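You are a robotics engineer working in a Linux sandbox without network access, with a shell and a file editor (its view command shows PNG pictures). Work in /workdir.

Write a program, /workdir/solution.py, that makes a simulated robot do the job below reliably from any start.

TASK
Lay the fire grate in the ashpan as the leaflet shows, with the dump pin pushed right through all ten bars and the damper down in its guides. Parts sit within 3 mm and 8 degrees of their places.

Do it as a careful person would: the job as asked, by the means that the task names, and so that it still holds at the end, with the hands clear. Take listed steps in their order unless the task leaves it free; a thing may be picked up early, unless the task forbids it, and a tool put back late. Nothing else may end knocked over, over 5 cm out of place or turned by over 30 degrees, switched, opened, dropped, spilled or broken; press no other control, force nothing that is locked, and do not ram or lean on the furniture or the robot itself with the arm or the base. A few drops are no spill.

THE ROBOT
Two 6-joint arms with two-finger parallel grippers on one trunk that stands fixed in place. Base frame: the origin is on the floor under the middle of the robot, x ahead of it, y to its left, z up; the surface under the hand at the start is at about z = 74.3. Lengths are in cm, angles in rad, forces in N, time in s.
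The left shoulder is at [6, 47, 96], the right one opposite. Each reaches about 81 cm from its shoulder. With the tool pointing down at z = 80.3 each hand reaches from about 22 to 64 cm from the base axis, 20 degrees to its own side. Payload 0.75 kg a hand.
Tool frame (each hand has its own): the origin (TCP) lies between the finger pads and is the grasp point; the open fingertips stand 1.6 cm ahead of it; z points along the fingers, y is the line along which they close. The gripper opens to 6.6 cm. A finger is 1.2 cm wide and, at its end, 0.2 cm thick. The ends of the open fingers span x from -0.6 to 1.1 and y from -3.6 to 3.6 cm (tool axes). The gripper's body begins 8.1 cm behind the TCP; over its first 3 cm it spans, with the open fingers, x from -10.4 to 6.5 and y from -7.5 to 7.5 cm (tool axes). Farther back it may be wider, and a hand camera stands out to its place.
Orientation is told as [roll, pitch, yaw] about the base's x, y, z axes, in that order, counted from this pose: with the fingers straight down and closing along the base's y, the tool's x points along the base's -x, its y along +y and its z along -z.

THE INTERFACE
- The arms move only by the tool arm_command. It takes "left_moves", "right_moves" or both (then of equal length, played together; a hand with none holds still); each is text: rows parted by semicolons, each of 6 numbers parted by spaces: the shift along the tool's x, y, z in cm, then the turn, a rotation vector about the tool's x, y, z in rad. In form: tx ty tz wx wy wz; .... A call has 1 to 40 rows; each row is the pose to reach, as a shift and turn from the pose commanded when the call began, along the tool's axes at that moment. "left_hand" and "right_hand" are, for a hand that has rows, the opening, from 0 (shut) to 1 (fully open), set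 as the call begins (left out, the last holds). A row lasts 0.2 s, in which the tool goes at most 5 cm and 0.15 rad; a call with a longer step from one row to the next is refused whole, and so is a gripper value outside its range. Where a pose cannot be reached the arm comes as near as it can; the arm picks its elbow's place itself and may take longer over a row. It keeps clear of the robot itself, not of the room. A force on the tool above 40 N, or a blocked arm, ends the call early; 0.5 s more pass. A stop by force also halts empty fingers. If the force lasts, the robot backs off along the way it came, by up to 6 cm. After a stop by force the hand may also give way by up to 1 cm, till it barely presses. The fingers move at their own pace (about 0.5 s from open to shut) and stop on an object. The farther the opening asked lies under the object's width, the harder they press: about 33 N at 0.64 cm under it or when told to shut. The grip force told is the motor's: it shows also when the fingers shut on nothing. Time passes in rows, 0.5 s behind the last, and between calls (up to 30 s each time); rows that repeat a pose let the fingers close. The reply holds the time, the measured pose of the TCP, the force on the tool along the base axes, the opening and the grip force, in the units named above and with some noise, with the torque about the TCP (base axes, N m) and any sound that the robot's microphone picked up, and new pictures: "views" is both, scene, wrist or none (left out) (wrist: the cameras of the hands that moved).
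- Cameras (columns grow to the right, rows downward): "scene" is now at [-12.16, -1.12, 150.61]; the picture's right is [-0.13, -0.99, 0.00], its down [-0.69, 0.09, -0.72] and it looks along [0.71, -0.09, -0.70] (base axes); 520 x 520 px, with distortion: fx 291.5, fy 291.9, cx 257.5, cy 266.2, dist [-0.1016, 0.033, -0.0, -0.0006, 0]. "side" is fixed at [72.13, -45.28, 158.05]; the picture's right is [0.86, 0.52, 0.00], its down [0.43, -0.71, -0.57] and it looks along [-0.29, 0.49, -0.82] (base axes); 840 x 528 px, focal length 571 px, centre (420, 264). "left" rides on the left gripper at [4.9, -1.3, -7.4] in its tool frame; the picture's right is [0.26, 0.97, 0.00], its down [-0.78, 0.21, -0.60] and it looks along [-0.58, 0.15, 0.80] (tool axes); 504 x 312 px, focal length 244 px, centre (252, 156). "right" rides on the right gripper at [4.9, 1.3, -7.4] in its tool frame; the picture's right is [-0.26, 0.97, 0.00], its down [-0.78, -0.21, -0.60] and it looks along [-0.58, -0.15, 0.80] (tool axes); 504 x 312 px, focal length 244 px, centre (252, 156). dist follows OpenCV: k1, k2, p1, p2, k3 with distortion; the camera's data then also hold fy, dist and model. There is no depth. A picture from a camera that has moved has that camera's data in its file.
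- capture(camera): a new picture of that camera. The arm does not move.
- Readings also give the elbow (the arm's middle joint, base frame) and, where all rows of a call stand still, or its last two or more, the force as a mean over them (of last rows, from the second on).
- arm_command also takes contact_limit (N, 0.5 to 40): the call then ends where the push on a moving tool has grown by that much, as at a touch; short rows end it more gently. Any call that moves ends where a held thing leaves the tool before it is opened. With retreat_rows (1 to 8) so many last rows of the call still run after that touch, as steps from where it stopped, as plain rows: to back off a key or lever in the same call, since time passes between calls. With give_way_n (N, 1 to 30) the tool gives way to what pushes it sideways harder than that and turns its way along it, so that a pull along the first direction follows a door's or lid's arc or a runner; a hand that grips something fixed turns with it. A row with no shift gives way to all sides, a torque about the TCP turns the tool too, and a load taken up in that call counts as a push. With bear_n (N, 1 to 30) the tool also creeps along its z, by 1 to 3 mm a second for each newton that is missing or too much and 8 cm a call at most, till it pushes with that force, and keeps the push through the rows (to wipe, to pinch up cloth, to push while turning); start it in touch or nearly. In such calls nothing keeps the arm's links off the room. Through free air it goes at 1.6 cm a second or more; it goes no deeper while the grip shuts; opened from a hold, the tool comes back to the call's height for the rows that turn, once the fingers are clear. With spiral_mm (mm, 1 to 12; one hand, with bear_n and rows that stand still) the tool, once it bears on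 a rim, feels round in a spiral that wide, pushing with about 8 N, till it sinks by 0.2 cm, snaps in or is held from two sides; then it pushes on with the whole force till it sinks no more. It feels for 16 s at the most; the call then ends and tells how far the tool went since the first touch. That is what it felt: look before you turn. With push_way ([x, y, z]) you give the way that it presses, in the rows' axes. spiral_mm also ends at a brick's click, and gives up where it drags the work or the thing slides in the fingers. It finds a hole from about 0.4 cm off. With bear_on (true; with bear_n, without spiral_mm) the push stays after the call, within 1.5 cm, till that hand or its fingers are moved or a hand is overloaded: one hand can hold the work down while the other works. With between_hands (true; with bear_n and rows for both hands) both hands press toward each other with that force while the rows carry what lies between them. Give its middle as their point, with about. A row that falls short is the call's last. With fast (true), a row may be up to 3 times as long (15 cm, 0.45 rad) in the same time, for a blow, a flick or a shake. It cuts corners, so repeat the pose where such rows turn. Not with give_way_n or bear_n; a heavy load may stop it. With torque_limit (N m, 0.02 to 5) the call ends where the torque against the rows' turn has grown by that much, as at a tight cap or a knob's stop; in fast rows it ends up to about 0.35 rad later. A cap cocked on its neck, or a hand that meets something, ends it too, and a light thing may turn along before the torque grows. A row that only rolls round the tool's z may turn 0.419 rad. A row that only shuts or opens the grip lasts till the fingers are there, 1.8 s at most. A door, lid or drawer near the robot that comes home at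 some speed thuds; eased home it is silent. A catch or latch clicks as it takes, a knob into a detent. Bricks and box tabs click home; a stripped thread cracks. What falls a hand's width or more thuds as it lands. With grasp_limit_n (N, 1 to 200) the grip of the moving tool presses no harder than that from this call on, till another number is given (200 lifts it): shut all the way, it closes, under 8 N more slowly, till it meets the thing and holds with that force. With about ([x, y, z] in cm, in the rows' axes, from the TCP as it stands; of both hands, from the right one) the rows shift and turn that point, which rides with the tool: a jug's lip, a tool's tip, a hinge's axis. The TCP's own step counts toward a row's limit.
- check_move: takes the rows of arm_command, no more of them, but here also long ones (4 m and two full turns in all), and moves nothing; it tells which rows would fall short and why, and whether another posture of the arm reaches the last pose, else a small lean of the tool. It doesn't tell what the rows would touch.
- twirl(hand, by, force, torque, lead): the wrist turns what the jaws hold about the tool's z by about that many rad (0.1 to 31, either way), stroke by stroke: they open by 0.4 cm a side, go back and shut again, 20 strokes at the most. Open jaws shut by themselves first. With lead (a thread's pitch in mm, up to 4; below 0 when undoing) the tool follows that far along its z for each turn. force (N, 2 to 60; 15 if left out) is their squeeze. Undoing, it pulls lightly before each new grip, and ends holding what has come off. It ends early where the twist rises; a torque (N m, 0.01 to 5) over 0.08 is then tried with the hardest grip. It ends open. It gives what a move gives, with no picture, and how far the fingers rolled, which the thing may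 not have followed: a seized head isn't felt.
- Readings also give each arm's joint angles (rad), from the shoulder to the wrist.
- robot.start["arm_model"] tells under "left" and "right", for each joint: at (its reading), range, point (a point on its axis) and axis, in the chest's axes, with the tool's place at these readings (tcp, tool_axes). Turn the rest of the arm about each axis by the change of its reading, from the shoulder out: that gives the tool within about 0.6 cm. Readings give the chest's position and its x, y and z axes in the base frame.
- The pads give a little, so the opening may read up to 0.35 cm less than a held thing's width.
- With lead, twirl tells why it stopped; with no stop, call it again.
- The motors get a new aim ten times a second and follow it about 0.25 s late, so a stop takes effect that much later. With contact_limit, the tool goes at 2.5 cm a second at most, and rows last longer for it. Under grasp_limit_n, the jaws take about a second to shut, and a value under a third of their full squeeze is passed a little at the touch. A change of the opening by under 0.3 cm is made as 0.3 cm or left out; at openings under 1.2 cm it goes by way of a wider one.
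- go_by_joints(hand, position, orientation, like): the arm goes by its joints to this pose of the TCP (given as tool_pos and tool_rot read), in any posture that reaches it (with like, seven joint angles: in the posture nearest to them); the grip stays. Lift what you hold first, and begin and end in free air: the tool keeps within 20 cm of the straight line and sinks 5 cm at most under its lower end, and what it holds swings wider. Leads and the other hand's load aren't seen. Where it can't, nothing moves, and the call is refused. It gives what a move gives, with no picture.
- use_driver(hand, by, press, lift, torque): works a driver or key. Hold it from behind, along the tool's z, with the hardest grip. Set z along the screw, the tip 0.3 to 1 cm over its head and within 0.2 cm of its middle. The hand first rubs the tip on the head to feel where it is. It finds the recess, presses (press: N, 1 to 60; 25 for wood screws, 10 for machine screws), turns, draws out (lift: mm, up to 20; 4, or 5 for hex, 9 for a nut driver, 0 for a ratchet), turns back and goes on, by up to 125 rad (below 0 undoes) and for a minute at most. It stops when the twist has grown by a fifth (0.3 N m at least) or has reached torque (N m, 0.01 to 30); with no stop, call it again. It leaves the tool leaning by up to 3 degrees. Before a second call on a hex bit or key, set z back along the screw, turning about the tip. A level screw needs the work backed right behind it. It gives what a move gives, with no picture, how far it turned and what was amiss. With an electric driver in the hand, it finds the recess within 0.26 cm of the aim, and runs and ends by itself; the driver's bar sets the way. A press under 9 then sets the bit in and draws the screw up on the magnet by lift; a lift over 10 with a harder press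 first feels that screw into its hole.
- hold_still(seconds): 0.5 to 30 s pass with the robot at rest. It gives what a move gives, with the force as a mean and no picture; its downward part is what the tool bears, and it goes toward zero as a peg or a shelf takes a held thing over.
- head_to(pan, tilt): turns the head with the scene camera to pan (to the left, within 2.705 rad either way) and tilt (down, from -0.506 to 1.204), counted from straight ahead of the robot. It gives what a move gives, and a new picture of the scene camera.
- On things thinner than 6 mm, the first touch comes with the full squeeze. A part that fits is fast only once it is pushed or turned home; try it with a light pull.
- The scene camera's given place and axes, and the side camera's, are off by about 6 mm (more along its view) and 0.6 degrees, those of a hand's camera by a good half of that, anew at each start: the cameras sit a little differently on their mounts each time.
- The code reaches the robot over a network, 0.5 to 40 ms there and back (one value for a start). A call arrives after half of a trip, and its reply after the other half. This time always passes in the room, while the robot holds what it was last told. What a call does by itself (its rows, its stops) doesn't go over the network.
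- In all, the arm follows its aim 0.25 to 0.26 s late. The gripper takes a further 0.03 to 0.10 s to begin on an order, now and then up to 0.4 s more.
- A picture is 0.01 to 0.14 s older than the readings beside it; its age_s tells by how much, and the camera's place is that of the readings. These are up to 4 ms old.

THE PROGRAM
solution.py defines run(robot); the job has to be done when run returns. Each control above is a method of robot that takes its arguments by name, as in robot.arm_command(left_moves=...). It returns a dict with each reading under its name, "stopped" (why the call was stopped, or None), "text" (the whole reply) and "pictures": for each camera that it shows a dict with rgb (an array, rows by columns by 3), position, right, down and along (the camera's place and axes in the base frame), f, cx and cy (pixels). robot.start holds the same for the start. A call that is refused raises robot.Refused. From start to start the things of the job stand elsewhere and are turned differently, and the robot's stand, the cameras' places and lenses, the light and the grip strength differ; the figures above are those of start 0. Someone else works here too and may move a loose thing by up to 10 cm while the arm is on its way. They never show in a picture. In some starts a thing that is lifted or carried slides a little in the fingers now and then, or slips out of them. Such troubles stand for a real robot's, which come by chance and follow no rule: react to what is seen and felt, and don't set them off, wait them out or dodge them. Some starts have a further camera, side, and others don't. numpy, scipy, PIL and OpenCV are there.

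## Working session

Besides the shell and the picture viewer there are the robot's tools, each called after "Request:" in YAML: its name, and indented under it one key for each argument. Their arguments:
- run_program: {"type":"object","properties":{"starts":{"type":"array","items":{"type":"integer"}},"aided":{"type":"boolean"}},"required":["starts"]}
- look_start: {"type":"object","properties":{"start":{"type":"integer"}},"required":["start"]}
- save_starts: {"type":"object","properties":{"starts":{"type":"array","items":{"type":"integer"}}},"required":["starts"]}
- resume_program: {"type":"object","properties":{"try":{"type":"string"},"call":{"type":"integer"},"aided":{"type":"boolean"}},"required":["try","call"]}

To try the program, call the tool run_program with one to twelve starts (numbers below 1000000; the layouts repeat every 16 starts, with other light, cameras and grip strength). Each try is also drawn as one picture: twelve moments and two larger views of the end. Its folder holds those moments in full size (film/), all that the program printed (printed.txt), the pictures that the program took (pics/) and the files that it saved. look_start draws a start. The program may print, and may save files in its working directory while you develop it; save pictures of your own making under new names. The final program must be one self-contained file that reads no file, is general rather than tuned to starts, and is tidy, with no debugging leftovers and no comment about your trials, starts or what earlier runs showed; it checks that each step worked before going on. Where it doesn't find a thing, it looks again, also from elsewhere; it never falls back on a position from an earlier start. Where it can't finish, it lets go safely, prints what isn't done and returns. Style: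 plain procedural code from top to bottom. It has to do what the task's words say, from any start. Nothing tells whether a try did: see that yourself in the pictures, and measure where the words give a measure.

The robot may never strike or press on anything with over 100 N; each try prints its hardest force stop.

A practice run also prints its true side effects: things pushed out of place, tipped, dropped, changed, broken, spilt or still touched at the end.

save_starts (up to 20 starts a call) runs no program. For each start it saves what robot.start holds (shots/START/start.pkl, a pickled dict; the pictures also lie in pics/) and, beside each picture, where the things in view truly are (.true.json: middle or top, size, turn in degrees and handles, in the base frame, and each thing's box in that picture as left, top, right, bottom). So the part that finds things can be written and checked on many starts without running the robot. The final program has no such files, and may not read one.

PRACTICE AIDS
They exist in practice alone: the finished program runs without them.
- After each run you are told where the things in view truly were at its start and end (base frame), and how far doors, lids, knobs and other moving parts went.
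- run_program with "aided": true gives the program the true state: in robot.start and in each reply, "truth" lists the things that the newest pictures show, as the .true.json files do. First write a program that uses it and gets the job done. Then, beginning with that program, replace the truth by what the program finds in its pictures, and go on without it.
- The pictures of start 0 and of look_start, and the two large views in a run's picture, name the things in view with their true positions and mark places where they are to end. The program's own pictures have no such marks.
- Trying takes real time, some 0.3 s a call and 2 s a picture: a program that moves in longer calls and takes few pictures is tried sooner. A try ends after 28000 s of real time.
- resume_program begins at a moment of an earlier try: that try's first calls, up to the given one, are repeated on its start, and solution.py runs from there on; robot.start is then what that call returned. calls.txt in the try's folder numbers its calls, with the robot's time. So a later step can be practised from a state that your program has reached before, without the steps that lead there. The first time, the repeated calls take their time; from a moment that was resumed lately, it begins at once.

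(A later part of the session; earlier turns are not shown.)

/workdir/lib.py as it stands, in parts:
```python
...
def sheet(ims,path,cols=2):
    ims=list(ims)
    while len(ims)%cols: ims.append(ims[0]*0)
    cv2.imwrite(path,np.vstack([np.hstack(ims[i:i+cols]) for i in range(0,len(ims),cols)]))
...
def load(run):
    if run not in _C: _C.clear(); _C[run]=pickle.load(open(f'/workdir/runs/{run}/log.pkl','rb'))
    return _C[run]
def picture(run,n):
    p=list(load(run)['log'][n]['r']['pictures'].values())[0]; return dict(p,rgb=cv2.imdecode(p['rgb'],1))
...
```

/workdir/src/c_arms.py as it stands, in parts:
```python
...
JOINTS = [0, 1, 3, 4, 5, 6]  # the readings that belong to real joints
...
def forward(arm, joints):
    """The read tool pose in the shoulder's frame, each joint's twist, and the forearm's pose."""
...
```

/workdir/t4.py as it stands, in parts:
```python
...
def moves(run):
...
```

View /workdir/tmp/m.png

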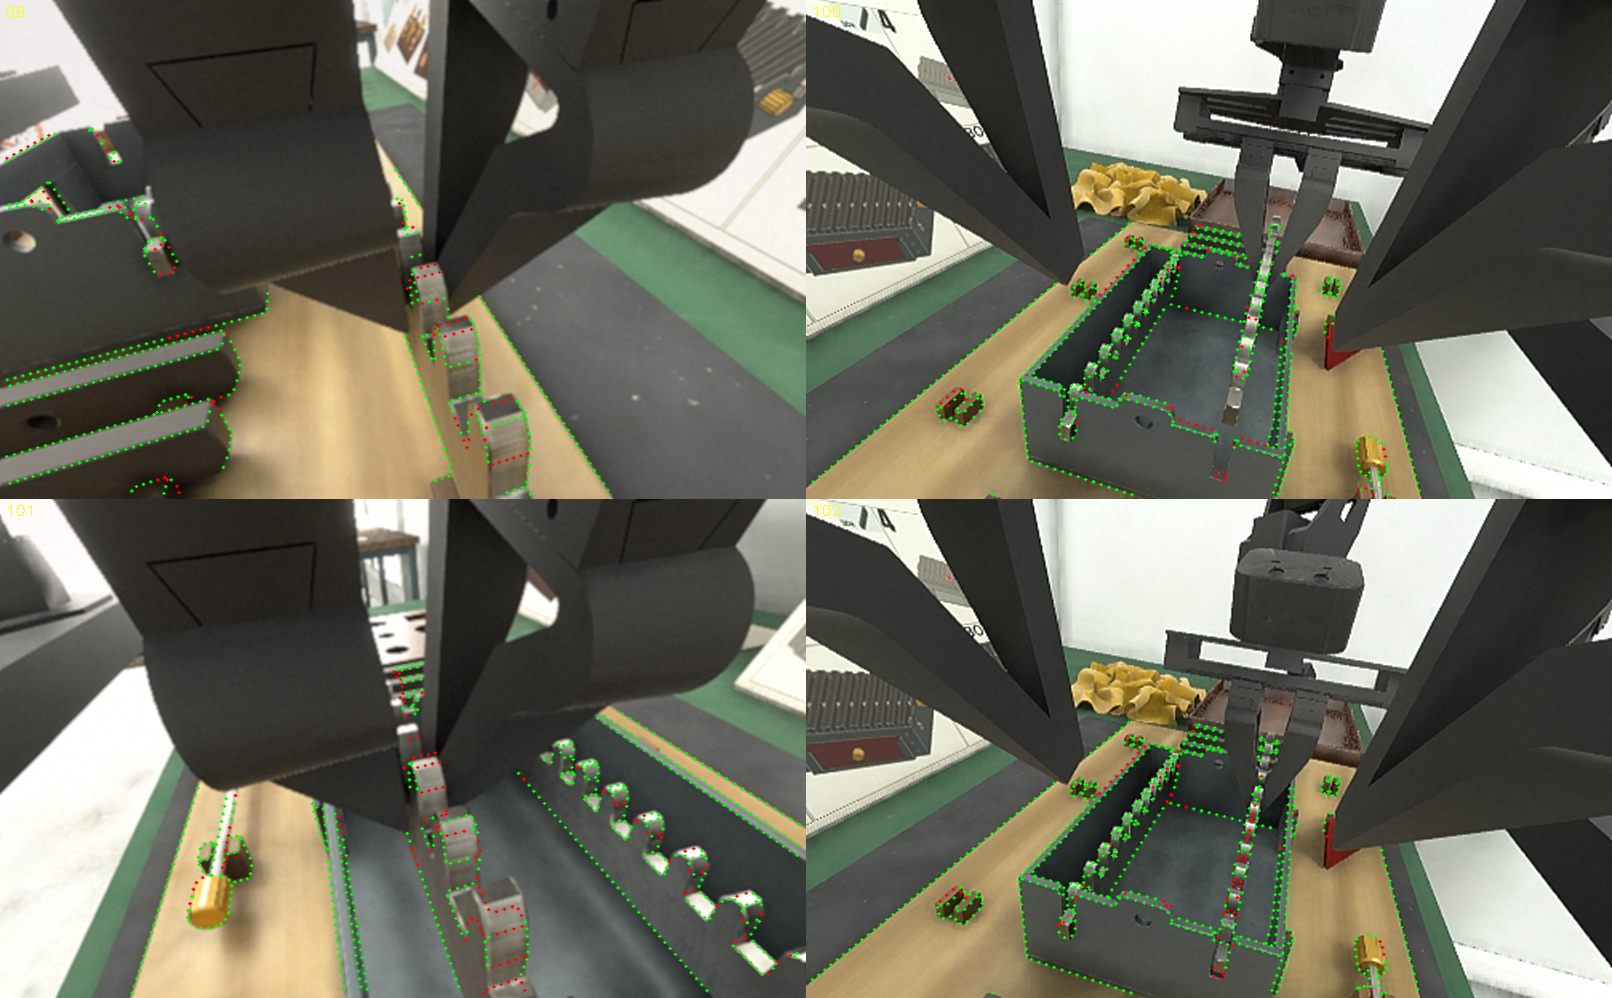

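```bash
cd /workdir && cat t8.py | head -30; cat > u1.py <<'E'
from lib import *
ims=[]
for run,n,(x,y) in (('018_start0',217,(300,230)),('018_start0',222,(420,230)),('018_start0',205,(300,220)),('018_start0',208,(300,220))):
    im=picture(run,n)['rgb'][::-1,::-1,::-1]
    ims.append(cv2.resize(np.ascontiguousarray(im[y-80:y+80,x-80:x+80]),None,fx=5,fy=5,interpolation=cv2.INTER_CUBIC))
sheet(ims,'tmp/m.png',2)
E
python u1.py
```

```text
from lib import *
# t8.py RUN id x0 y0 x1 y1 scale (in the flipped picture) ... raw | marks
ims=[]; A=sys.argv[2:]
while A:
    a,x0,y0,x1,y1,sc=map(int,A[:6]); A=A[6:]
    job,view=restore(sys.argv[1],a); absorb(job,view)
    im=cv2.resize(view.rgb[...,::-1],None,fx=sc,fy=sc,interpolation=cv2.INTER_CUBIC); raw=im.copy()
    for p,m,c in zip(view.marks.pixels,view.met,view.marks.contrast.any(1)):
        cv2.circle(im,tuple(int(round(v)) for v in ((p+0.5)*sc-0.5)*4),5,((0,255,0) if c else (255,255,0)) if m else ((0,0,255) if c else (255,0,255)),-1,cv2.LINE_AA,2)
    ims+=[i[::-1,::-1][y0*sc:y1*sc,x0*sc:x1*sc] for i in(raw,im)]
cv2.imwrite('tmp/m.png',np.hstack(ims))
```

View /workdir/tmp/m.png

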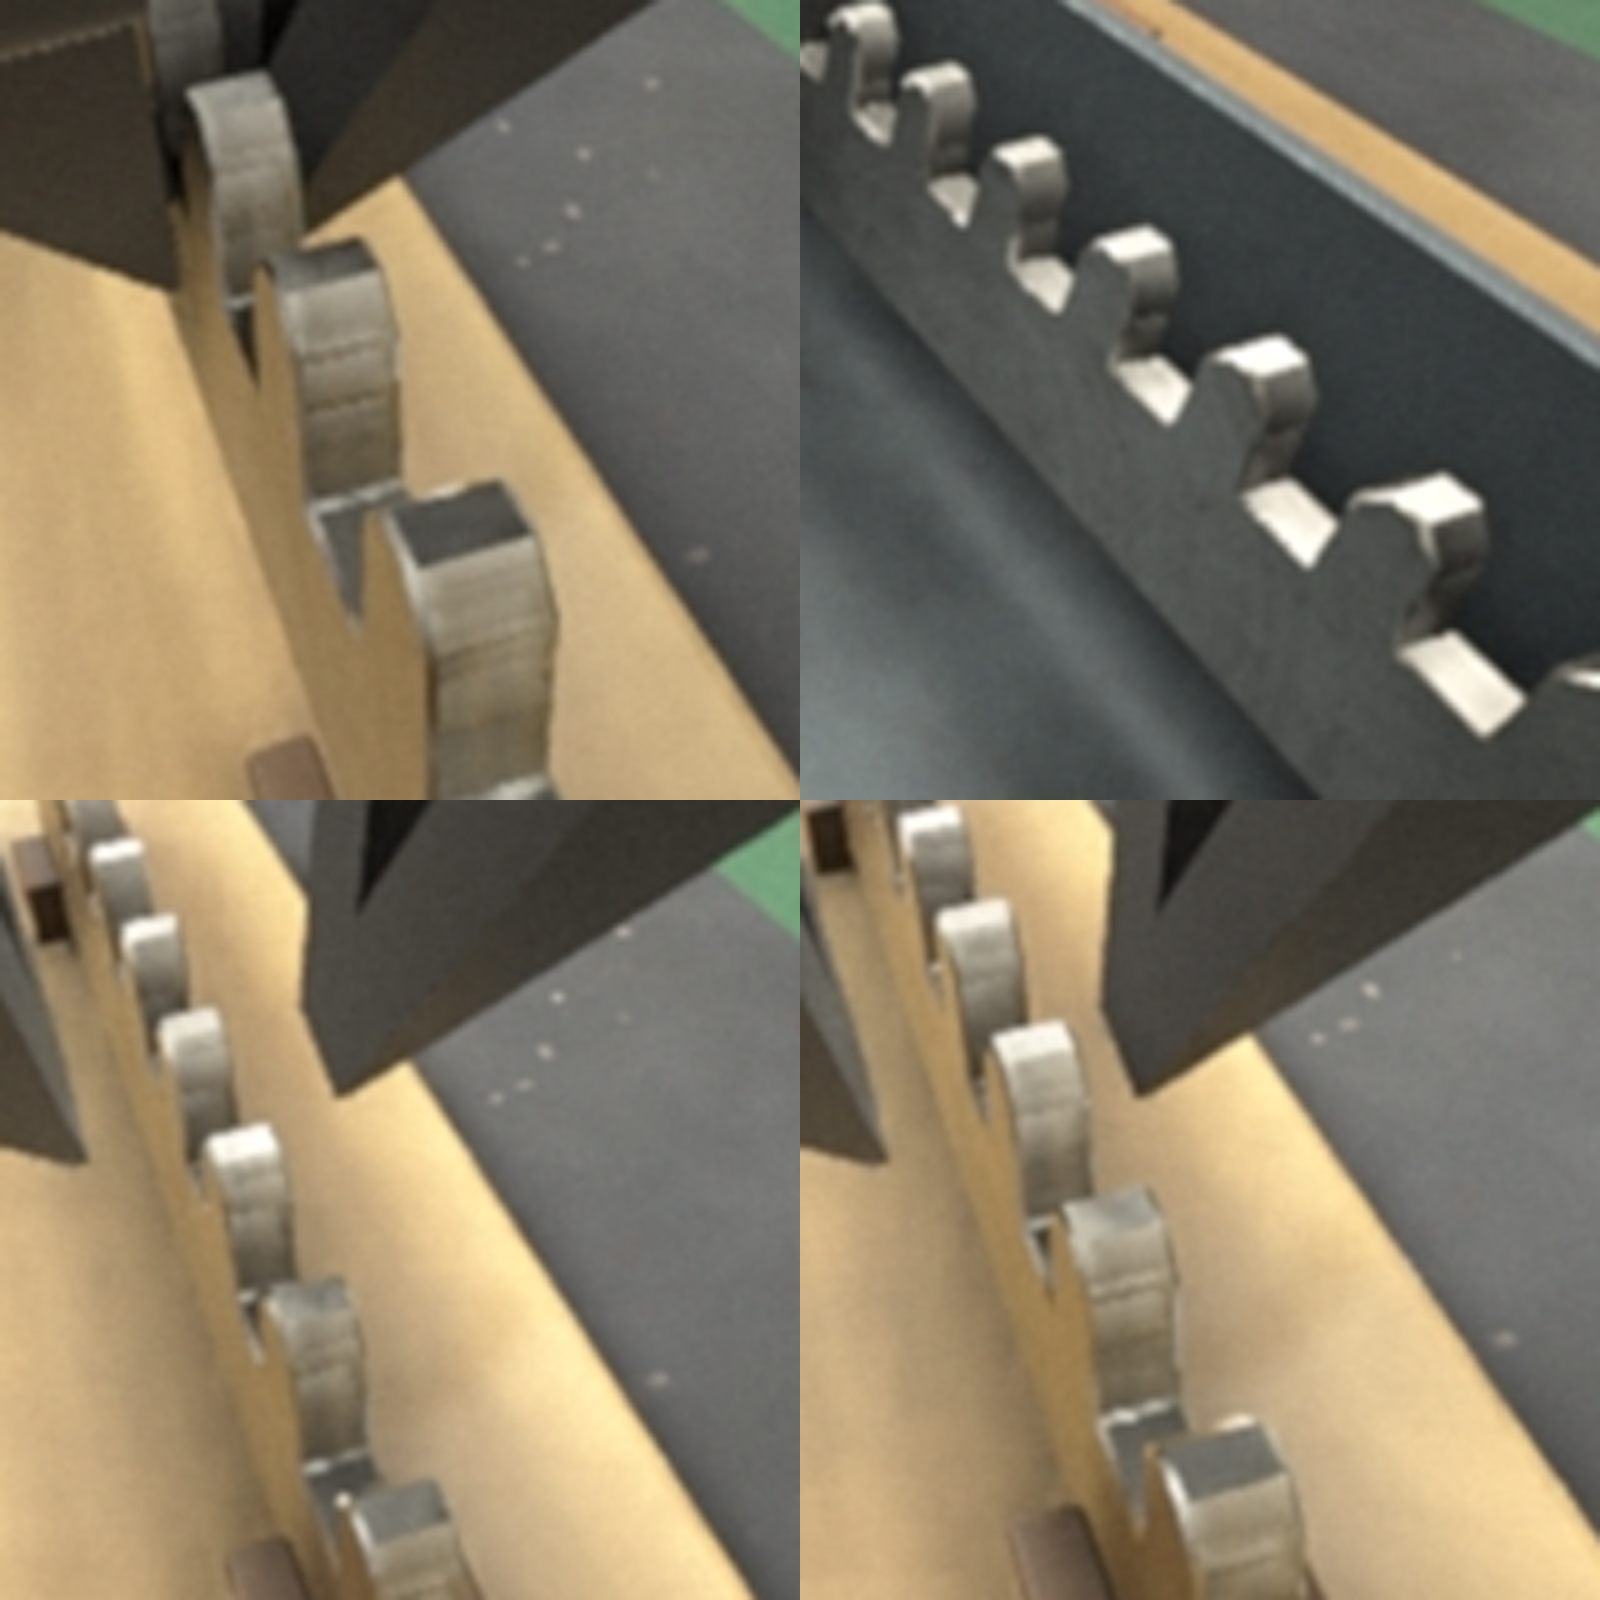

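```bash
cd /workdir && grep -n "MARK search bar 4" runs/018_start2/trace.txt | head -1; n=$(grep -n "MARK search bar 4" runs/018_start2/trace.txt | head -1 | cut -d: -f1); sed -n $((n-14)),$((n))p runs/018_start2/trace.txt | cut -c1-200;  n=$(grep -n "MARK search bar 6" runs/018_start2/trace.txt | head -1 | cut -d: -f1); grep -n "EVENT" runs/018_start2/trace.txt | head; grep -n "lift/glide" runs/018_start2/trace.txt | cut -c1-160
```

```text
382:414 MARK search bar 4 cpu 256
403 l take_stock/search/views_round LOOK 398 #172 NOT TAKEN [-0. -0. -0.] !0:4/25 !8:14/56 !9:2/50 !10:1/67 !11:3/27 !12:4/22 !13:7/66
403 l take_stock/search/views_round LOOK 401 #173 NOT TAKEN [-0. -0. -0.] !0:0/24 !8:19/57 !9:12/50 !10:14/67 !11:0/27 !12:0/22 !13:0/68
403 l take_stock/search/views_round LOOK 403 #174  [ 0.01 -0.02 -0.02] 0:100/24 8:92/56 9:88/50 10:83/67 11:82/28 12:100/21 13:96/66
403 MARK stock cpu 253
405 r grasp/travel/go_to 24 tip [  0.02 -15.73   4.71] miss [-0.08 -0.01 -0.3 ] [ 0  6  0  3 -2  5] o 2.32 t 1126.6 
406 r lay/grasp/spot LOOK 406 #175  [ 0.05  0.01 -0.03] 0:93/87 1:86/36 4:69/81 5:85/68 6:100/69 7:100/84
407 r lay/grasp/glide 4 tip [  0.03 -15.58   2.88] miss [-0.09 -0.12 -0.07] [-1  0  2 -1  2 -5] o 2.32 t 1128.6 
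408 r lay/grasp/spot LOOK 408 #176  [-0.    0.   -0.01] 0:86/51 4:89/102 5:94/73 6:100/79 7:100/61
409 r lay/grasp/glide 3 tip [ -0.14 -15.62   1.39] miss [ 0.09 -0.07  0.02] [ 0 -2  3 -7 -5  7] o 2.32 t 1130.4 
410 r assemble/lay/grasp open 0 -> 0.84 force 29.2
411 EVENT arm_command stopped in row 7 (right hand): the held thing left the tool; the commanded pose is now the measured one None
411 r lay/lift/glide 7 tip [ -0.36 -15.67   4.48] miss [ 0.22 -0.01  0.9 ] [  1 -19   1  -9   5   3] o 0.0 t 1134.2 ('STOP', [])
412 r take_stock/free_arm/glide 10 tip [ -0.55 -15.82   8.92] miss [0.18 0.15 0.57] [-1 -8 -8  4  5 -1] o 0.0 t 1137.1 
413 r free_arm/park/go_to 17 tip [-19.36 -35.13  25.72] miss [ 0.05  0.08 -0.76] [ 1 23  9  1 -8  4] o 0.0 t 1141.5 
414 MARK search bar 4 cpu 256
378:411 EVENT arm_command stopped in row 7 (right hand): the held thing left the tool; the commanded pose is now the measured one None
661:761 EVENT arm_command stopped in row 7 (right hand): the held thing left the tool; the commanded pose is now the measured one None
109:110 r lay/lift/glide 7 tip [ 12.25 -13.77   4.45] miss [0.3  0.26 0.92] [  1 -15   1   4  -7   0] o 0.57 t 315.2 
197:209 l lay/lift/glide 7 tip [12.25 15.39  4.61] miss [ 0.22 -0.21  0.82] [  0 -12   0   5  -5  -2] o 0.57 t 587.5 
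289:311 r lay/lift/glide 7 tip [ -0.19 -12.93   4.73] miss [0.22 0.17 0.72] [  2 -16   4  -7  -8   0] o 0.87 t 864.6 
379:411 r lay/lift/glide 7 tip [ -0.36 -15.67   4.48] miss [ 0.22 -0.01  0.9 ] [  1 -19   1  -9   5   3] o 0.0 t 1134.2 ('STOP', [])
504:574 r lay/lift/glide 7 tip [ -0.26 -18.94   4.77] miss [0.26 0.2  0.7 ] [  2 -15  -1  -3  -4   4] o 0.87 t 1625.2 
662:761 r lay/lift/glide 7 tip [ -0.29 -21.58   4.93] miss [0.2  0.04 0.52] [-1 -9 -5  0  6 -1] o 0.0 t 2172.7 ('STOP', [])
843:999 r lay/lift/glide 7 tip [ -0.37 -24.48   4.76] miss [0.37 0.08 0.67] [  0 -14  -2  -4  -2   4] o 0.87 t 2920.8 
1050:1257 l lay/lift/glide 7 tip [-2.17 13.11  4.98] miss [ 0.26 -0.36  0.48] [  1   1 -20  10  11 -12] o 0.84 t 3697.9 
1276:1531 l lay/lift/glide 7 tip [-1.13 16.06  4.79] miss [ 0.27 -0.35  0.64] [  1  -6 -11  -1   3  -2] o 0.84 t 4528.0 
1504:1806 l lay/lift/glide 7 tip [ 0.04 18.66  5.  ] miss [ 0.13 -0.15  0.44] [ 0 -7 -4  4  2 -7] o 0.84 t 5333.1 
1716:2071 l lay/lift/glide 7 tip [ 0.9  21.56  5.15] miss [ 0.13 -0.1   0.27] [ 0 -2 -7  4  6 -6] o 0.84 t 6131.8 
1920:2326 l lay/lift/glide 7 tip [-0.14 24.51  4.86] miss [ 0.17 -0.13  0.44] [ -3 -10   1   3  -8  -8] o 0.84 t 6894.1 
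```

```bash
cd /workdir && T=runs/018_start4/trace.txt; grep -n "EVENT" $T | cut -c1-200; n=$(grep -n "MARK bearer 1 lifted" $T | head -1 | cut -d: -f1); sed -n $((n-20)),$((n+30))p $T | grep -v views_round | cut -c1-200
```

```text
132:125 EVENT arm_command stopped in row 3 (left hand): the force on the tool passed its limit at 40 N (the readings are from after the stop); the commanded pose is now the measured one None
203:214 EVENT arm_command stopped in row 4 (right hand): the force on the tool passed its limit at 40 N (the readings are from after the stop); the commanded pose is now the measured one None
204:215 EVENT arm_command stopped in row 5 (right hand): the force on the tool passed its limit at 40 N (the readings are from after the stop); the commanded pose is now the measured one None
209:218 EVENT arm_command stopped in row 3 (right hand): the force on the tool passed its limit at 40 N (the readings are from after the stop); the commanded pose is now the measured one None
210:219 EVENT arm_command stopped in row 5 (right hand): the force on the tool passed its limit at 40 N (the readings are from after the stop); the commanded pose is now the measured one None
211:220 EVENT arm_command stopped in row 6 (right hand): the force on the tool passed its limit at 40 N (the readings are from after the stop); the commanded pose is now the measured one None
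212:221 EVENT arm_command stopped in row 3 (right hand): the force on the tool passed its limit at 40 N (the readings are from after the stop); the commanded pose is now the measured one None
289:286 EVENT arm_command stopped in row 5 (right hand): the force on the tool passed its limit at 40 N (the readings are from after the stop); the commanded pose is now the measured one None
290:287 EVENT arm_command stopped in row 4 (right hand): the force on the tool passed its limit at 40 N (the readings are from after the stop); the commanded pose is now the measured one None
291:288 EVENT arm_command stopped in row 5 (right hand): the force on the tool passed its limit at 40 N (the readings are from after the stop); the commanded pose is now the measured one None
292:289 EVENT arm_command stopped in row 6 (right hand): the force on the tool passed its limit at 40 N (the readings are from after the stop); the commanded pose is now the measured one None
378:360 EVENT arm_command stopped in row 3 (right hand): the force on the tool passed its limit at 40 N (the readings are from after the stop); the commanded pose is now the measured one None
752:774 EVENT arm_command stopped in row 3 (right hand): the force on the tool passed its limit at 40 N (the readings are from after the stop); the commanded pose is now the measured one None
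1130:1196 EVENT arm_command stopped in row 5 (left hand): the force on the tool passed its limit at 40 N (the readings are from after the stop); the commanded pose is now the measured one None
200 l look_at/travel/go_to 16 tip [-3.18 26.28 11.67] miss [-0.1  -0.17 -0.18] [ 4  4 -1 -1  2  1] o 6.6 t 556.0 
203 l look_at/travel/go_to 32 tip [ 9.45 25.28 17.28] miss [-0.01 -0.06  0.07] [ 1 -2  3  0 -3 -2] o 6.6 t 564.4 
204 MARK stock cpu 126
206 r grasp/travel/go_to 29 tip [ 10.49 -16.91   5.39] miss [-0.12  0.04 -0.29] [ 3  4  2 -7  0  8] o 4.69 t 580.1 
207 r lay/grasp/spot LOOK 207 #97  [ 0.02  0.02 -0.04] 1:83/311
208 r lay/grasp/glide 4 tip [ 11.54 -16.72   4.14] miss [-0.03 -0.14 -0.16] [ -1   1   1   2   2 -15] o 4.69 t 582.1 
209 r lay/grasp/settle 1 tip [ 11.56 -16.79   4.08] miss [-0.1  -0.06 -0.02] [ 1 -3  4  1  3  4] o 4.69 t 583.2 
210 r lay/grasp/spot LOOK 210 #98  [-0.    0.01 -0.02] 1:82/292 6:78/23
211 r lay/grasp/glide 3 tip [ 12.41 -16.85   2.79] miss [ 0.08 -0.    0.19] [ -3  -7   9   3 -11   0] o 4.69 t 584.9 
212 r lay/grasp/settle 1 tip [ 12.55 -16.82   3.01] miss [-0.06 -0.02 -0.03] [  1  -3   9 -10  -3  14] o 4.69 t 586.0 
213 r assemble/lay/grasp open 0 -> 4.06 force 32.8
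214 EVENT arm_command stopped in row 4 (right hand): the force on the tool passed its limit at 40 N (the readings are from after the stop); the commanded pose is now the measured one None
215 EVENT arm_command stopped in row 5 (right hand): the force on the tool passed its limit at 40 N (the readings are from after the stop); the commanded pose is now the measured one None
216 r lay/lift/glide 7 tip [ 12.41 -17.07   5.75] miss [0.19 0.22 1.37] [  0 -21   3   6  -4  -3] o 4.05 t 592.2 
217 r lift/holding/spot LOOK 217 #99  [-0.03  0.01 -0.02] 1:78/297
217       held bearer 1 at [ 12.385 -13.753   4.445  -0.021  -0.064  -0.004] change [-0.049  0.014  0.099 -0.001 -0.077 -0.   ] 
217 MARK bearer 1 lifted cpu 127
218 EVENT arm_command stopped in row 3 (right hand): the force on the tool passed its limit at 40 N (the readings are from after the stop); the commanded pose is now the measured one None
219 EVENT arm_command stopped in row 5 (right hand): the force on the tool passed its limit at 40 N (the readings are from after the stop); the commanded pose is now the measured one None
220 EVENT arm_command stopped in row 6 (right hand): the force on the tool passed its limit at 40 N (the readings are from after the stop); the commanded pose is now the measured one None
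221 EVENT arm_command stopped in row 3 (right hand): the force on the tool passed its limit at 40 N (the readings are from after the stop); the commanded pose is now the measured one None
221 r carry/travel/go_to 13 tip [ 12.3  -17.69   6.45] miss [-16.23  14.35   3.88] [ 352 -106   54  -20  244  247] o 4.05 t 597.6 ('STOP', [])
222 r take_stock/free_arm/glide 10 tip [ 12.07 -17.71  10.03] miss [0.23 0.02 1.43] [ -1 -14 -12   1  10  -5] o 4.05 t 600.6 
222 MARK search damper 14 cpu 128
224 l look_at/travel/go_to 24 tip [-22.38 -15.6   15.03] miss [ 0.01  0.19 -0.36] [-1  3  4  0  3 -1] o 6.6 t 607.3 
227 l look_at/travel/go_to 39 tip [-8.64 -5.42 15.39] miss [-0.    0.02 -0.08] [ 0  1  0 -2  0  2] o 6.6 t 617.1 
230 l look_at/travel/go_to 24 tip [-20.08  -5.24  12.55] miss [-0.06 -0.06 -0.06] [ 3  2 -1 -6  0  5] o 6.6 t 623.9 
233 l look_at/travel/go_to 24 tip [-17.15 -14.46  17.73] miss [ 0.07 -0.   -0.02] [  0   5 -10  -3   9   2] o 6.6 t 630.7 
234       held bearer 1 at [ 12.423 -14.159  10.535  -0.029  -0.062  -0.022] change [0. 0. 0. 0. 0. 0.] 
234       held bearer 1 at [ 12.423 -14.159  10.535  -0.029  -0.062  -0.022] change [0. 0. 0. 0. 0. 0.] 
234       held bearer 1 at [ 12.423 -14.159  10.535  -0.029  -0.062  -0.022] change [0. 0. 0. 0. 0. 0.] 
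234       held bearer 1 at [ 12.442 -14.17   10.571  -0.029  -0.075  -0.022] change [-0.037 -0.001 -0.011  0.    -0.013  0.   ] 
235 l look_at/travel/go_to 12 tip [-22.62 -19.56  13.51] miss [ 0.08 -0.03  0.18] [-2 -4  3  3 -6 -4] o 6.6 t 641.5 
238 l look_at/travel/go_to 40 tip [ -9.92 -12.49  14.8 ] miss [-0.05 -0.11 -0.18] [  1   5  -2   5  -2 -11] o 6.6 t 651.5 
241 l look_at/travel/go_to 25 tip [-17.69 -10.32  11.54] miss [-0.09 -0.09 -0.06] [  3  -2   6  -2 -10   2] o 6.6 t 658.5 
243 l look_at/travel/go_to 15 tip [-21.77 -16.83  13.74] miss [ 0.23 -0.11 -0.05] [ -4   9 -15   6   6  -4] o 6.6 t 662.5 
244       held bearer 1 at [ 12.465 -14.141  11.074  -0.026  -0.08   -0.022] change [0. 0. 0. 0. 0. 0.] 
244       held bearer 1 at [ 12.465 -14.141  11.074  -0.026  -0.08   -0.022] change [0. 0. 0. 0. 0. 0.] 
244       held bearer 1 at [ 12.465 -14.141  11.074  -0.026  -0.08   -0.022] change [0. 0. 0. 0. 0. 0.] 
```

```bash
cd /workdir && cat > u1.py <<'E'
from lib import *
D=load('018_start4')
for n in list(range(211,223))+list(range(284,292))+[359,360,361,773,774,775]:
    L=D['log'][n]; r=L['r']
    if L['name']!='arm_command': continue
    k=[k for k in L['kw'] if 'moves' in k][0]
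    print(n,k[0],len(L['kw'][k].split(';')),np.array(r['right_joint angles'])[JOINTS],r['right_wrist_force'],r['right_tool_pos'],(r['stopped'] or '')[:18])
E
python u1.py; T=runs/018_start4/trace.txt;  n=$(grep -n "MARK pin 13 lifted" $T | head -1 | cut -d: -f1); sed -n $((n)),$((n+110))p $T | grep -v "views_round\|look_at" | cut -c1-200
```

```text
211 r 5 [ 0.635  1.162  0.705 -0.682  0.703  1.058] [-26.8, -20.8, 7.0] [67.33, -11.87, 79.62] 
212 r 3 [ 0.635  1.166  0.691 -0.674  0.712  1.045] [-26.8, -20.6, 5.7] [67.47, -11.84, 79.84] 
213 r 4 [ 0.634  1.166  0.686 -0.672  0.714  1.044] [-13.0, -10.7, 4.8] [67.52, -11.86, 79.93] 
214 r 9 [ 0.63   1.148  0.705 -0.654  0.721  1.026] [-11.7, -9.4, 1.8] [67.38, -12.19, 80.22] stopped in row 4 (
215 r 8 [ 0.634  1.145  0.7   -0.653  0.728  1.021] [-18.2, -14.4, 1.4] [67.32, -11.93, 80.61] stopped in row 5 (
216 r 7 [ 0.634  1.117  0.689 -0.634  0.766  0.986] [-1.9, -2.1, -11.9] [67.36, -12.04, 82.58] 
218 r 16 [ 0.634  1.115  0.695 -0.627  0.791  0.977] [-19.6, -14.2, 1.4] [67.05, -12.42, 82.35] stopped in row 3 (
219 r 17 [ 0.634  1.112  0.693 -0.639  0.806  0.995] [-10.0, -6.3, 0.4] [67.06, -12.74, 82.53] stopped in row 5 (
220 r 17 [ 0.639  1.108  0.686 -0.63   0.833  0.981] [-10.6, -8.3, 0.4] [66.75, -12.76, 82.77] stopped in row 6 (
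221 r 16 [ 0.634  1.103  0.689 -0.635  0.801  0.986] [-21.9, -17.2, 0.1] [67.28, -12.62, 83.28] stopped in row 3 (
222 r 12 [ 0.634  1.058  0.651 -0.579  0.88   0.904] [-2.8, -2.1, -12.0] [67.08, -12.6, 86.88] 
284 l 14 [ 0.635  1.03   0.628 -0.576  0.894  0.895] [0.1, 0.1, -2.8] [67.41, -12.3, 89.59] 
286 r 14 [ 0.717  1.025  0.63  -0.583  0.956  0.958] [-12.2, -11.5, -1.5] [63.86, -8.43, 89.46] stopped in row 5 (
287 r 12 [ 0.73   1.025  0.672 -0.597  0.946  0.998] [-24.0, -22.3, -2.4] [63.04, -8.17, 88.03] stopped in row 4 (
288 r 11 [ 0.824  1.005  0.689 -0.6    0.998  1.07 ] [-23.8, -27.3, -1.9] [58.71, -4.03, 88.28] stopped in row 5 (
289 r 9 [ 0.941  1.002  0.696 -0.602  1.082  1.171] [-7.8, -10.0, -0.5] [52.78, 0.19, 87.74] stopped in row 6 (
290 r 12 [ 0.942  0.983  0.579 -0.571  1.194  1.08 ] [-7.5, -10.2, -10.5] [52.81, 0.25, 92.33] 
359 r 9 [ 0.974  1.107  0.658 -0.614  1.056  1.234] [3.4, 8.5, 4.8] [51.28, 1.86, 82.49] 
360 r 3 [ 0.97   1.096  0.686 -0.602  1.033  1.218] [-17.6, -28.7, -1.6] [51.23, 1.75, 82.16] stopped in row 3 (
361 r 3 [ 0.974  1.1    0.682 -0.618  1.035  1.232] [-19.6, -30.7, 5.3] [51.21, 1.82, 82.13] 
773 r 4 [ 0.887  1.086  0.616 -0.433  1.105  1.037] [-20.0, -28.1, 1.6] [53.44, -0.73, 83.55] 
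774 r 7 [ 0.892  1.054  0.641 -0.436  1.107  1.044] [-21.9, -25.8, 1.0] [53.13, -0.66, 84.75] stopped in row 3 (
775 r 6 [ 0.904  1.021  0.691 -0.436  1.124  1.051] [23.9, 30.0, -2.9] [51.99, -0.97, 84.96] 
1468 MARK pin 13 lifted cpu 994
1470 r carry/travel/go_to 26 tip [ -0.21 -32.37   4.36] miss [0.2  0.08 0.02] [  2   6 -15  -7   6  14] o 1.47 t 4084.7 
1472 l post_watcher/travel/go_to 39 tip [-5.8  -1.36 16.49] miss [ 0.01 -0.06 -0.  ] [ 1  3 -6 -1  4  5] o 6.57 t 4094.5 
1474 l push_pin/holding/spot LOOK 1473 #576  [ 0.03 -0.05  0.02] 0:95/94 3:100/49 4:98/62 5:95/67 6:98/63 7:79/58 8:97/39 9:100/23 13:68/32
1474       held pin 13 at [ -0.228 -21.834   6.19    0.065   0.258   0.013] change [-0.401  0.057 -0.313 -0.007 -0.061 -0.003] 
1474 r push_pin/holding/spot LOOK 1474 #577  [ 0. -0. -0.] 13:60/30
1474       held pin 13 at [ -0.313 -21.661   6.332   0.078   0.265   0.024] change [-0.233  0.09  -0.023 -0.01  -0.014 -0.004] 
1475 r push_pin/steer/glide 2 tip [  0.17 -31.96   4.38] miss [-0.17 -0.03  0.16] [-1 -5  3 -1  7 -2] o 1.47 t 4096.3 
1476 r push_pin/steer/settle 1 tip [  0.3  -31.89   4.59] miss [-0.07 -0.06 -0.05] [-2 -1  4  3  0 -2] o 1.47 t 4097.4 
1478 l push_pin/holding/spot LOOK 1477 #578  [0. 0. 0.] 0:94/92 3:100/50 4:98/60 5:97/67 6:96/63 7:75/58 8:97/38 9:100/22 13:66/36
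1478       held pin 13 at [  0.169 -20.961   5.788  -0.001   0.239   0.009] change [-0.036 -0.019  0.035  0.002 -0.002  0.001] 
1478 r push_pin/holding/spot LOOK 1478 #579  [ 0.01 -0.01  0.  ] 4:57/21 13:70/31
1478       held pin 13 at [  0.16  -20.954   5.793   0.002   0.24    0.011] change [-0.018  0.016  0.001 -0.001 -0.004 -0.001] 
1479 r push_pin/steer/glide 2 tip [  0.01 -31.35   4.7 ] miss [-0.   -0.01 -0.09] [ 0  1  1  1 -2 -3] o 1.47 t 4099.4 
1480 r push_pin/steer/settle 1 tip [  0.06 -31.3    4.76] miss [-0.05 -0.1  -0.09] [-1  1  0 -3  3  0] o 1.47 t 4100.5 
1481 r push_pin/steer/settle 1 tip [  0.15 -31.34   5.01] miss [-0.1  -0.03 -0.29] [  0   0  11   6 -11  -4] o 1.47 t 4101.6 
1482 r push_pin/steer/settle 1 tip [  0.07 -31.28   5.02] miss [-0.01 -0.09 -0.1 ] [ 0  2 -2 -6  1  2] o 1.47 t 4102.8 
1483 r push_pin/steer/settle 1 tip [  0.07 -31.33   5.01] miss [-0.02 -0.07 -0.07] [-1  1  0 -2  0  2] o 1.47 t 4103.9 
1484 r push_pin/steer/settle 1 tip [ -0.02 -31.49   4.88] miss [0.08 0.09 0.1 ] [-1 -1  1 11 -3 -9] o 1.47 t 4105.0 
1485 r push_pin/steer/settle 1 tip [  0.08 -31.28   5.01] miss [-0.08 -0.06 -0.05] [ 0 -1  2 -3  0  0] o 1.47 t 4106.2 
1487 l push_pin/holding/spot LOOK 1486 #580  [-0.  0.  0.] 0:94/93 3:100/49 4:98/59 5:98/68 6:98/63 7:82/58 8:97/38 9:100/21 13:79/39
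1487       held pin 13 at [  0.1   -20.283   6.     -0.013   0.262  -0.005] change [-0.007 -0.005  0.046  0.001  0.002 -0.   ] 
1487 r push_pin/holding/spot LOOK 1487 #581  [ 0.01 -0.    0.01] 13:67/31
1487       held pin 13 at [  0.102 -20.288   6.009  -0.014   0.261  -0.005] change [ 0.004  0.012 -0.004  0.    -0.    -0.001] 
1488 r push_pin/steer/glide 1 tip [  0.13 -31.24   4.97] miss [-0.11 -0.14 -0.33] [-3  5  3  1  0  1] o 1.47 t 4107.9 
1489 r push_pin/steer/settle 1 tip [  0.07 -31.36   4.65] miss [ 0.01  0.02 -0.  ] [ 1  1 -3 -5  1  8] o 1.47 t 4109.1 
1491 l push_pin/holding/spot LOOK 1490 #582  [0. 0. 0.] 0:95/94 3:100/50 4:100/60 5:97/68 6:96/62 7:75/58 8:100/38 9:100/21 13:74/35
1491       held pin 13 at [  0.002 -20.381   5.866   0.007   0.253   0.005] change [-0.022 -0.003 -0.018  0.    -0.003  0.   ] 
1491 r push_pin/holding/spot LOOK 1491 #583  [0.01 0.   0.02] 4:57/21 5:52/21 13:71/28
1491       held pin 13 at [  0.007 -20.381   5.874   0.005   0.252   0.006] change [ 0.007  0.011  0.006  0.001  0.001 -0.001] 
1492 r push_pin/steer/glide 5 tip [  0.12 -29.89   4.5 ] miss [-0.11  0.72  0.14] [12  0 -3  9 -2 11] o 1.45 t 4111.6 
1493 l push_pin/holding/spot LOOK 1493 #584  [0. 0. 0.] 0:96/93 3:96/50 4:98/60 5:97/68 6:98/62 7:77/58 8:97/38 9:100/21 13:74/35
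1493       held pin 13 at [  0.083 -18.892   5.656   0.001   0.256   0.003] change [-0.043 -0.006 -0.068 -0.001 -0.008  0.001] 
1495 l push_pin/holding/spot LOOK 1494 #585  [0. 0. 0.] 0:95/93 3:98/50 4:98/59 5:98/68 6:98/62 7:75/58 8:94/38 9:100/21 13:77/35
1495       held pin 13 at [  0.09  -18.888   5.678   0.004   0.256   0.003] change [-0.015 -0.007 -0.017  0.    -0.002  0.001] 
1495 r push_pin/holding/spot LOOK 1495 #586  [ 0.01 -0.02 -0.02] 3:50/20 4:66/21 13:59/32
1495       held pin 13 at [  0.09  -18.904   5.67    0.005   0.258   0.004] change [-0.012  0.012 -0.02  -0.002 -0.003 -0.   ] 
1496 r push_pin/steer/glide 5 tip [  0.67 -29.82   4.24] miss [-0.65  2.12  0.43] [35 -5  1 24 -4 16] o 1.48 t 4114.4 
1497 l push_pin/holding/spot LOOK 1497 #587  [-0.  0.  0.] 0:93/93 3:97/49 4:98/58 5:95/69 6:100/64 7:72/58 8:97/39 9:100/21 13:88/34
1497       held pin 13 at [  0.719 -18.794   5.083  -0.024   0.251  -0.009] change [ 0.023  0.     0.047  0.001  0.005 -0.   ] 
1498 r push_pin/steer/glide 3 tip [  0.22 -29.89   4.84] miss [ 0.12 -0.72  0.17] [-11  -5  -1 -12  10 -11] o 1.48 t 4116.2 
1500 l push_pin/holding/spot LOOK 1499 #588  [0. 0. 0.] 0:95/92 3:98/50 4:98/59 5:100/69 6:100/64 7:75/58 8:100/39 9:100/21 13:69/36
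1500       held pin 13 at [  0.15  -18.86    5.941  -0.001   0.264   0.005] change [-0.036 -0.005 -0.035 -0.001 -0.006  0.001] 
1500 r push_pin/holding/spot LOOK 1500 #589  [-0.    0.01  0.01] !13:46/30
1500       held pin 13 at [  0.145 -18.851   5.951  -0.001   0.265   0.006] change [-0.003 -0.     0.    -0.    -0.     0.   ] 
1501 r push_pin/steer/glide 5 tip [  0.37 -27.69   5.16] miss [-0.07 -0.   -0.19] [ -1  -1  11   8 -11  -3] o 1.48 t 4118.8 
1502 l push_pin/holding/spot LOOK 1502 #590  [-0.  0.  0.] 0:92/94 3:100/51 4:98/60 5:97/69 6:98/65 7:89/58 8:97/41 9:100/23 13:77/36
1502       held pin 13 at [  0.129 -16.638   6.098  -0.016   0.259   0.019] change [-0.018 -0.006 -0.019  0.    -0.003  0.001] 
1504 l push_pin/holding/spot LOOK 1503 #591  [-0.  0.  0.] 0:92/95 3:100/50 4:98/60 5:95/69 6:98/65 7:91/58 8:97/41 9:100/23 13:77/36
1504       held pin 13 at [  0.125 -16.635   6.11   -0.014   0.259   0.019] change [-0.009  0.001 -0.01  -0.    -0.002  0.   ] 
1504 r push_pin/holding/spot LOOK 1504 #592  [0. 0. 0.] 13:51/35
1504       held pin 13 at [  0.127 -16.648   6.107  -0.014   0.259   0.019] change [ 0.014 -0.001 -0.008 -0.    -0.001  0.001] 
1505 r push_pin/steer/glide 5 tip [  0.23 -25.48   5.05] miss [ 0.05 -0.01 -0.11] [ 0  3 -2 -1 -2 -1] o 1.47 t 4121.6 
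1506 l push_pin/holding/spot LOOK 1506 #593  [-0.  0.  0.] 0:94/93 3:100/50 4:98/61 5:97/69 6:98/65 7:89/58 8:97/40 9:100/24 13:67/34
1506       held pin 13 at [  0.06  -14.424   6.043  -0.008   0.261   0.013] change [-0.035 -0.002 -0.034 -0.001 -0.006  0.001] 
1508 l push_pin/holding/spot LOOK 1507 #594  [0. 0. 0.] 0:96/93 3:100/50 4:98/61 5:98/69 6:98/65 7:89/57 8:100/39 9:100/24 13:62/37
1508       held pin 13 at [  0.059 -14.41    6.064  -0.005   0.263   0.013] change [-0.023 -0.003 -0.013 -0.001 -0.003  0.001] 
1508 r push_pin/holding/spot LOOK 1508 #595  [0.01 0.01 0.  ] 7:60/23 13:61/34
1508       held pin 13 at [  0.051 -14.406   6.072  -0.003   0.264   0.014] change [ 0.004  0.004 -0.004 -0.001 -0.002  0.001] 
1509 r push_pin/steer/glide 5 tip [  0.27 -23.28   5.03] miss [-0.01 -0.   -0.08] [-1  4 -4  0  4  1] o 1.47 t 4124.5 
1510 l push_pin/holding/spot LOOK 1510 #596  [0. 0. 0.] 0:95/94 3:100/50 4:100/62 5:98/69 6:96/64 7:93/58 8:94/39 9:100/24 13:71/32
1510       held pin 13 at [  0.086 -12.196   5.94   -0.011   0.256   0.012] change [-0.021 -0.002 -0.017 -0.001 -0.003  0.001] 
1512 l push_pin/holding/spot LOOK 1511 #597  [0. 0. 0.] 0:94/95 3:98/50 4:100/62 5:98/69 6:96/65 7:91/58 8:100/39 9:100/24 13:70/34
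1512       held pin 13 at [  0.086 -12.183   5.957  -0.008   0.257   0.012] change [-0.02  -0.004 -0.01  -0.001 -0.003  0.001] 
1512 r push_pin/holding/spot LOOK 1512 #598  [-0.01 -0.   -0.01] 6:92/28 7:69/23 13:60/35
1512       held pin 13 at [  0.077 -12.216   5.971  -0.005   0.257   0.012] change [ 0.018 -0.006 -0.026  0.001 -0.002  0.   ] 
1513 r push_pin/steer/glide 5 tip [  0.34 -21.2    4.94] miss [-0.09  0.11  0.02] [ 2 -1  0  0  1 11] o 1.47 t 4127.4 
1514 l push_pin/holding/spot LOOK 1514 #599  [0. 0. 0.] 0:94/94 3:96/50 4:100/61 5:95/69 6:96/63 7:91/57 8:100/40 9:100/24 13:64/31
1514       held pin 13 at [  0.072 -10.129   5.846  -0.011   0.255   0.019] change [-0.023 -0.004 -0.045 -0.001 -0.005  0.001] 
1516 l push_pin/holding/spot LOOK 1515 #600  [0. 0. 0.] 0:95/94 3:96/50 4:100/61 5:100/68 6:96/63 7:89/56 8:97/40 9:100/24 13:62/32
1516       held pin 13 at [  0.078 -10.123   5.892  -0.006   0.256   0.019] change [-0.026 -0.006 -0.037 -0.001 -0.005  0.001] 
1516 r push_pin/holding/spot LOOK 1516 #601  [-0.   -0.02  0.  ] 6:100/28 7:100/22 13:61/34
1516       held pin 13 at [  0.095 -10.154   5.887  -0.005   0.255   0.018] change [ 0.023 -0.01   0.014  0.002  0.001  0.   ] 
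1517 r push_pin/steer/glide 5 tip [  0.24 -19.16   5.07] miss [-0.02  0.14 -0.13] [ 4  2  0 -3 -5 -4] o 1.47 t 4130.1 
1518 l push_pin/holding/spot LOOK 1518 #602  [0. 0. 0.] 0:96/93 3:100/50 4:100/60 5:100/69 6:96/63 7:94/56 !8:25/40 9:100/24 13:71/32
1518       held pin 13 at [ 0.1   -8.075  5.961 -0.007  0.267  0.008] change [-0.029 -0.002 -0.026 -0.001 -0.005  0.001] 
1520 l push_pin/holding/spot LOOK 1519 #603  [0. 0. 0.] 0:95/92 3:100/50 4:100/60 5:100/69 6:96/63 7:94/55 !8:27/40 9:100/24 13:78/32
1520       held pin 13 at [ 0.099 -8.074  5.977 -0.004  0.267  0.008] change [-0.01  -0.004 -0.015 -0.    -0.002  0.001] 
1520 r push_pin/holding/spot LOOK 1520 #604  [ 0.01  0.01 -0.03] 3:76/21 6:100/26 7:100/26 13:61/34
1520       held pin 13 at [ 0.086 -8.084  5.977 -0.002  0.268  0.01 ] change [-0.002  0.022 -0.037 -0.001 -0.003 -0.001] 
1521 r push_pin/steer/glide 5 tip [  0.23 -16.92   5.13] miss [-0.03 -0.04 -0.16] [-1  5 -5  0  6 -2] o 1.47 t 4133.2 
1522 l push_pin/holding/spot LOOK 1522 #605  [0. 0. 0.] 0:95/93 3:100/52 4:98/61 5:97/69 6:98/64 7:92/56 8:95/41 9:100/24 13:64/25
1522       held pin 13 at [ 0.052 -5.834  5.982 -0.01   0.256  0.01 ] change [-0.021 -0.005 -0.024 -0.001 -0.004  0.001] 
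1524 l push_pin/holding/spot LOOK 1523 #606  [0. 0. 0.] 0:95/93 3:100/52 4:98/61 5:97/69 6:98/64 7:92/55 8:100/41 9:100/24 13:65/26
1524       held pin 13 at [ 0.053 -5.833  5.996 -0.008  0.257  0.009] change [-0.008 -0.004 -0.012 -0.    -0.002  0.001] 
1524 r push_pin/holding/spot LOOK 1524 #607  [0.01 0.   0.01] 0:92/39 3:100/27 4:100/28 5:100/27 6:100/26 7:100/25 !13:46/28
1524       held pin 13 at [ 0.057 -5.83   5.992 -0.008  0.257  0.009] change [ 0.002 -0.     0.01  -0.     0.001  0.   ] 
1525 r push_pin/steer/glide 5 tip [  0.25 -14.68   5.15] miss [-0.08 -0.04 -0.18] [-1 -1  9  4 -6 -6] o 1.47 t 4136.2 
1526 l push_pin/holding/spot LOOK 1526 #608  [-0.  0.  0.] 0:93/95 3:100/52 4:98/62 5:100/70 6:98/64 7:90/55 8:100/41 9:100/24 13:63/22
1526       held pin 13 at [ 0.046 -3.57   5.93  -0.014  0.26   0.011] change [-0.021 -0.008 -0.015 -0.    -0.003  0.001] 
1528 l push_pin/holding/spot LOOK 1527 #609  [-0.  0.  0.] 0:92/94 3:100/52 4:98/62 5:100/70 6:98/64 7:90/55 8:100/40 9:100/24 13:68/22
1528       held pin 13 at [ 0.053 -3.561  5.953 -0.01   0.261  0.011] change [-0.018 -0.008 -0.017 -0.    -0.003  0.001] 
1528 r push_pin/holding/spot LOOK 1528 #610  [-0.01 -0.01  0.03] 0:89/65 3:100/27 4:100/27 5:100/26 6:100/24 7:100/25 !13:34/26
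1528       held pin 13 at [ 0.044 -3.563  5.967 -0.011  0.261  0.011] change [-0.     0.001  0.018 -0.     0.001  0.   ] 
1529 r push_pin/steer/glide 5 tip [  0.24 -12.37   5.23] miss [-0.08 -0.11 -0.28] [ -1  -4  16   2 -11  -3] o 1.47 t 4139.5 
1530 l push_pin/holding/spot LOOK 1530 #611  [-0.  0.  0.] 0:93/94 3:98/53 4:98/62 5:100/70 6:96/66 7:92/55 8:100/40 9:100/25
1530       held pin 13 at [-0.032 -1.245  5.959 -0.017  0.26   0.016] change [ 0.01   0.006  0.026 -0.     0.002 -0.   ] 
1532 l push_pin/holding/spot LOOK 1531 #612  [-0.  0.  0.] 0:92/96 3:96/53 4:98/62 5:100/70 6:98/65 7:90/55 8:100/39 9:100/26
1532       held pin 13 at [-0.034 -1.243  5.952 -0.017  0.26   0.016] change [ 0.001  0.001  0.005 -0.     0.     0.   ] 
1532 r push_pin/holding/spot LOOK 1532 #613  [-0.01 -0.01  0.01] 0:100/89 3:100/26 4:100/26 5:100/26 6:100/24 7:100/22 8:100/27 9:100/28 12:92/26
1532       held pin 13 at [-0.03  -1.249  5.94  -0.019  0.26   0.015] change [ 0.005  0.001  0.017 -0.     0.001 -0.   ] 
1532 l push_pin/holding/spot LOOK 1531 #614  [-0.  0.  0.] 0:93/96 3:96/53 4:98/62 5:100/70 6:98/66 7:91/56 8:100/39 9:100/26
1532       held pin 13 at [-0.039 -1.24   5.945 -0.013  0.261  0.017] change [-0.01   0.01  -0.001 -0.001 -0.006 -0.   ] 
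1532 r push_pin/holding/spot LOOK 1532 #615  [-0. -0.  0.] 0:100/88 3:100/26 4:100/26 5:100/26 6:100/24 7:100/22 8:100/27 9:100/28 10:100/28 11:67/28 12:95/23
1532       held pin 13 at [-0.039 -1.239  5.941 -0.014  0.261  0.016] change [-0.001  0.     0.008 -0.     0.001 -0.   ] 
1533 r lay/push_pin/let_go open 2.22 -> 2.17 force 0.0
1534 r push_pin/let_go/glide 5 tip [ -0.15 -13.81   6.58] miss [0.33 0.14 0.89] [ -2   3 -35   1  25   7] o 2.17 t 4144.6 
1534 MARK search pin 13 cpu 1008
```

```bash
cd /workdir && cat > u2.py <<'E'
from lib import *
import gc
rows=[]
for run in ('018_start0','018_start1','018_start2','018_start4','017_start13'):
    D=pickle.load(open(f'runs/{run}/log.pkl','rb'))
    for m in D['moves']:
        if not m['ok']: continue
        P=np.vstack([m['j0'],m['path']]); way=np.zeros(6); amt=np.zeros(6)
        for j in range(6):
            d=np.diff(P[:,j]); k=len(d)-1
            while k>0 and abs(d[k])<1e-4: k-=1
            s=np.sign(d[k]); a=0
            while k>=0 and np.sign(d[k]) in (s,0): a+=d[k]; k-=1
            amt[j]=a
        rows.append((run,m['arm'],m['j1'],m['c1']-m['j1'],amt,m['load'],m['path'][-1]-m['j1'],m['where'],m['j0'],m['c0']))
    del D; gc.collect()
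pickle.dump(rows,open('tmp/moves.pkl','wb'))
E
python u2.py; cat > u3.py <<'E'
from lib import *
rows=pickle.load(open('tmp/moves.pkl','rb'))
def feats(side,q):
    arm=Record(side=side); T,J,F=forward(arm,q)
    reach=np.hypot(*T[:2,3]); el=6*np.cos(q[1])+30*np.sin(q[1]); fore=30*np.sin(q[1]+q[2]); h=np.array([np.cos(q[0]*side),np.sin(q[0]*side)])@T[:2,2]*20
    return reach,el,fore,h
for run in sorted(set(r[0] for r in rows))[1:]:
  for name,side in (('right',1),('left',-1)):
    R=[r for r in rows if r[0]==run and r[1]==name]
    out=[]
    for j in range(6):
        S=[r for r in R if abs(r[4][j])>0.035]
        f=np.array([feats(side,r[2]) for r in S]); s=np.sign([r[4][j] for r in S]); y=np.array([r[3][j] for r in S])*1e3
        ld=np.array([r[5] is not None for r in S])*1.0
        if j==1: A=np.c_[s*0+1,(f[:,0]-55)/10,s/2,s/2*(f[:,0]-55)/10,ld]
        elif j==2: A=np.c_[s*0+1,(f[:,2]+f[:,3]-30)/10,s/2,s/2*(f[:,2]+f[:,3]-30)/10,ld]
        else: A=np.c_[s*0+1,s/2]
        c=np.linalg.lstsq(A,y,rcond=None)[0]; out.append('%s±%.1f'%(c.round(0).astype(int),np.std(y-A@c)))
    print(run,name[0],len(R),' '.join(out))
E
python u3.py
```

```text
018_start0 r 52 [0 6]±1.5 [-28  -5  44   9  -7]±2.5 [-5  1 15 -1  0]±3.5 [1 6]±3.9 [0 9]±3.0 [0 6]±3.9
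018_start0 l 488 [1 4]±1.8 [-27  -6  36   7  -4]±4.9 [-4  0 13  1 -7]±4.8 [-1  7]±4.0 [-1  5]±4.2 [2 5]±4.6
018_start1 r 156 [1 4]±2.3 [-24  -4  39   7 -14]±6.9 [-8 -2 15  2 18]±6.0 [1 6]±3.5 [1 6]±4.1 [1 7]±4.2
018_start1 l 85 [0 3]±3.5 [-28  -4  42  10   4]±8.6 [-9 -7 16 -8 -9]±5.3 [1 3]±4.9 [2 8]±4.7 [1 6]±6.8
018_start2 r 795 [0 5]±2.4 [-28  -6  42   7  -7]±5.6 [-5  0 14 -1 -3]±4.0 [2 7]±4.4 [0 6]±3.9 [-2  9]±5.2
018_start2 l 350 [3 5]±6.4 [-7 -8 27 11 -2]±12.4 [-14  13  -4   5 -33]±9.2 [ 0 -6]±9.0 [2 5]±8.8 [12 14]±12.7
018_start4 r 308 [0 6]±4.4 [-25  -6  44   7  -8]±10.6 [-10   2  17   0   5]±6.6 [0 2]±7.5 [3 8]±6.9 [2 6]±9.4
018_start4 l 406 [-2  4]±4.8 [ 0 -4 43  6  6]±25.3 [-16  -1  16   6 -22]±12.8 [4 2]±10.2 [1 8]±6.6 [3 7]±9.3
```

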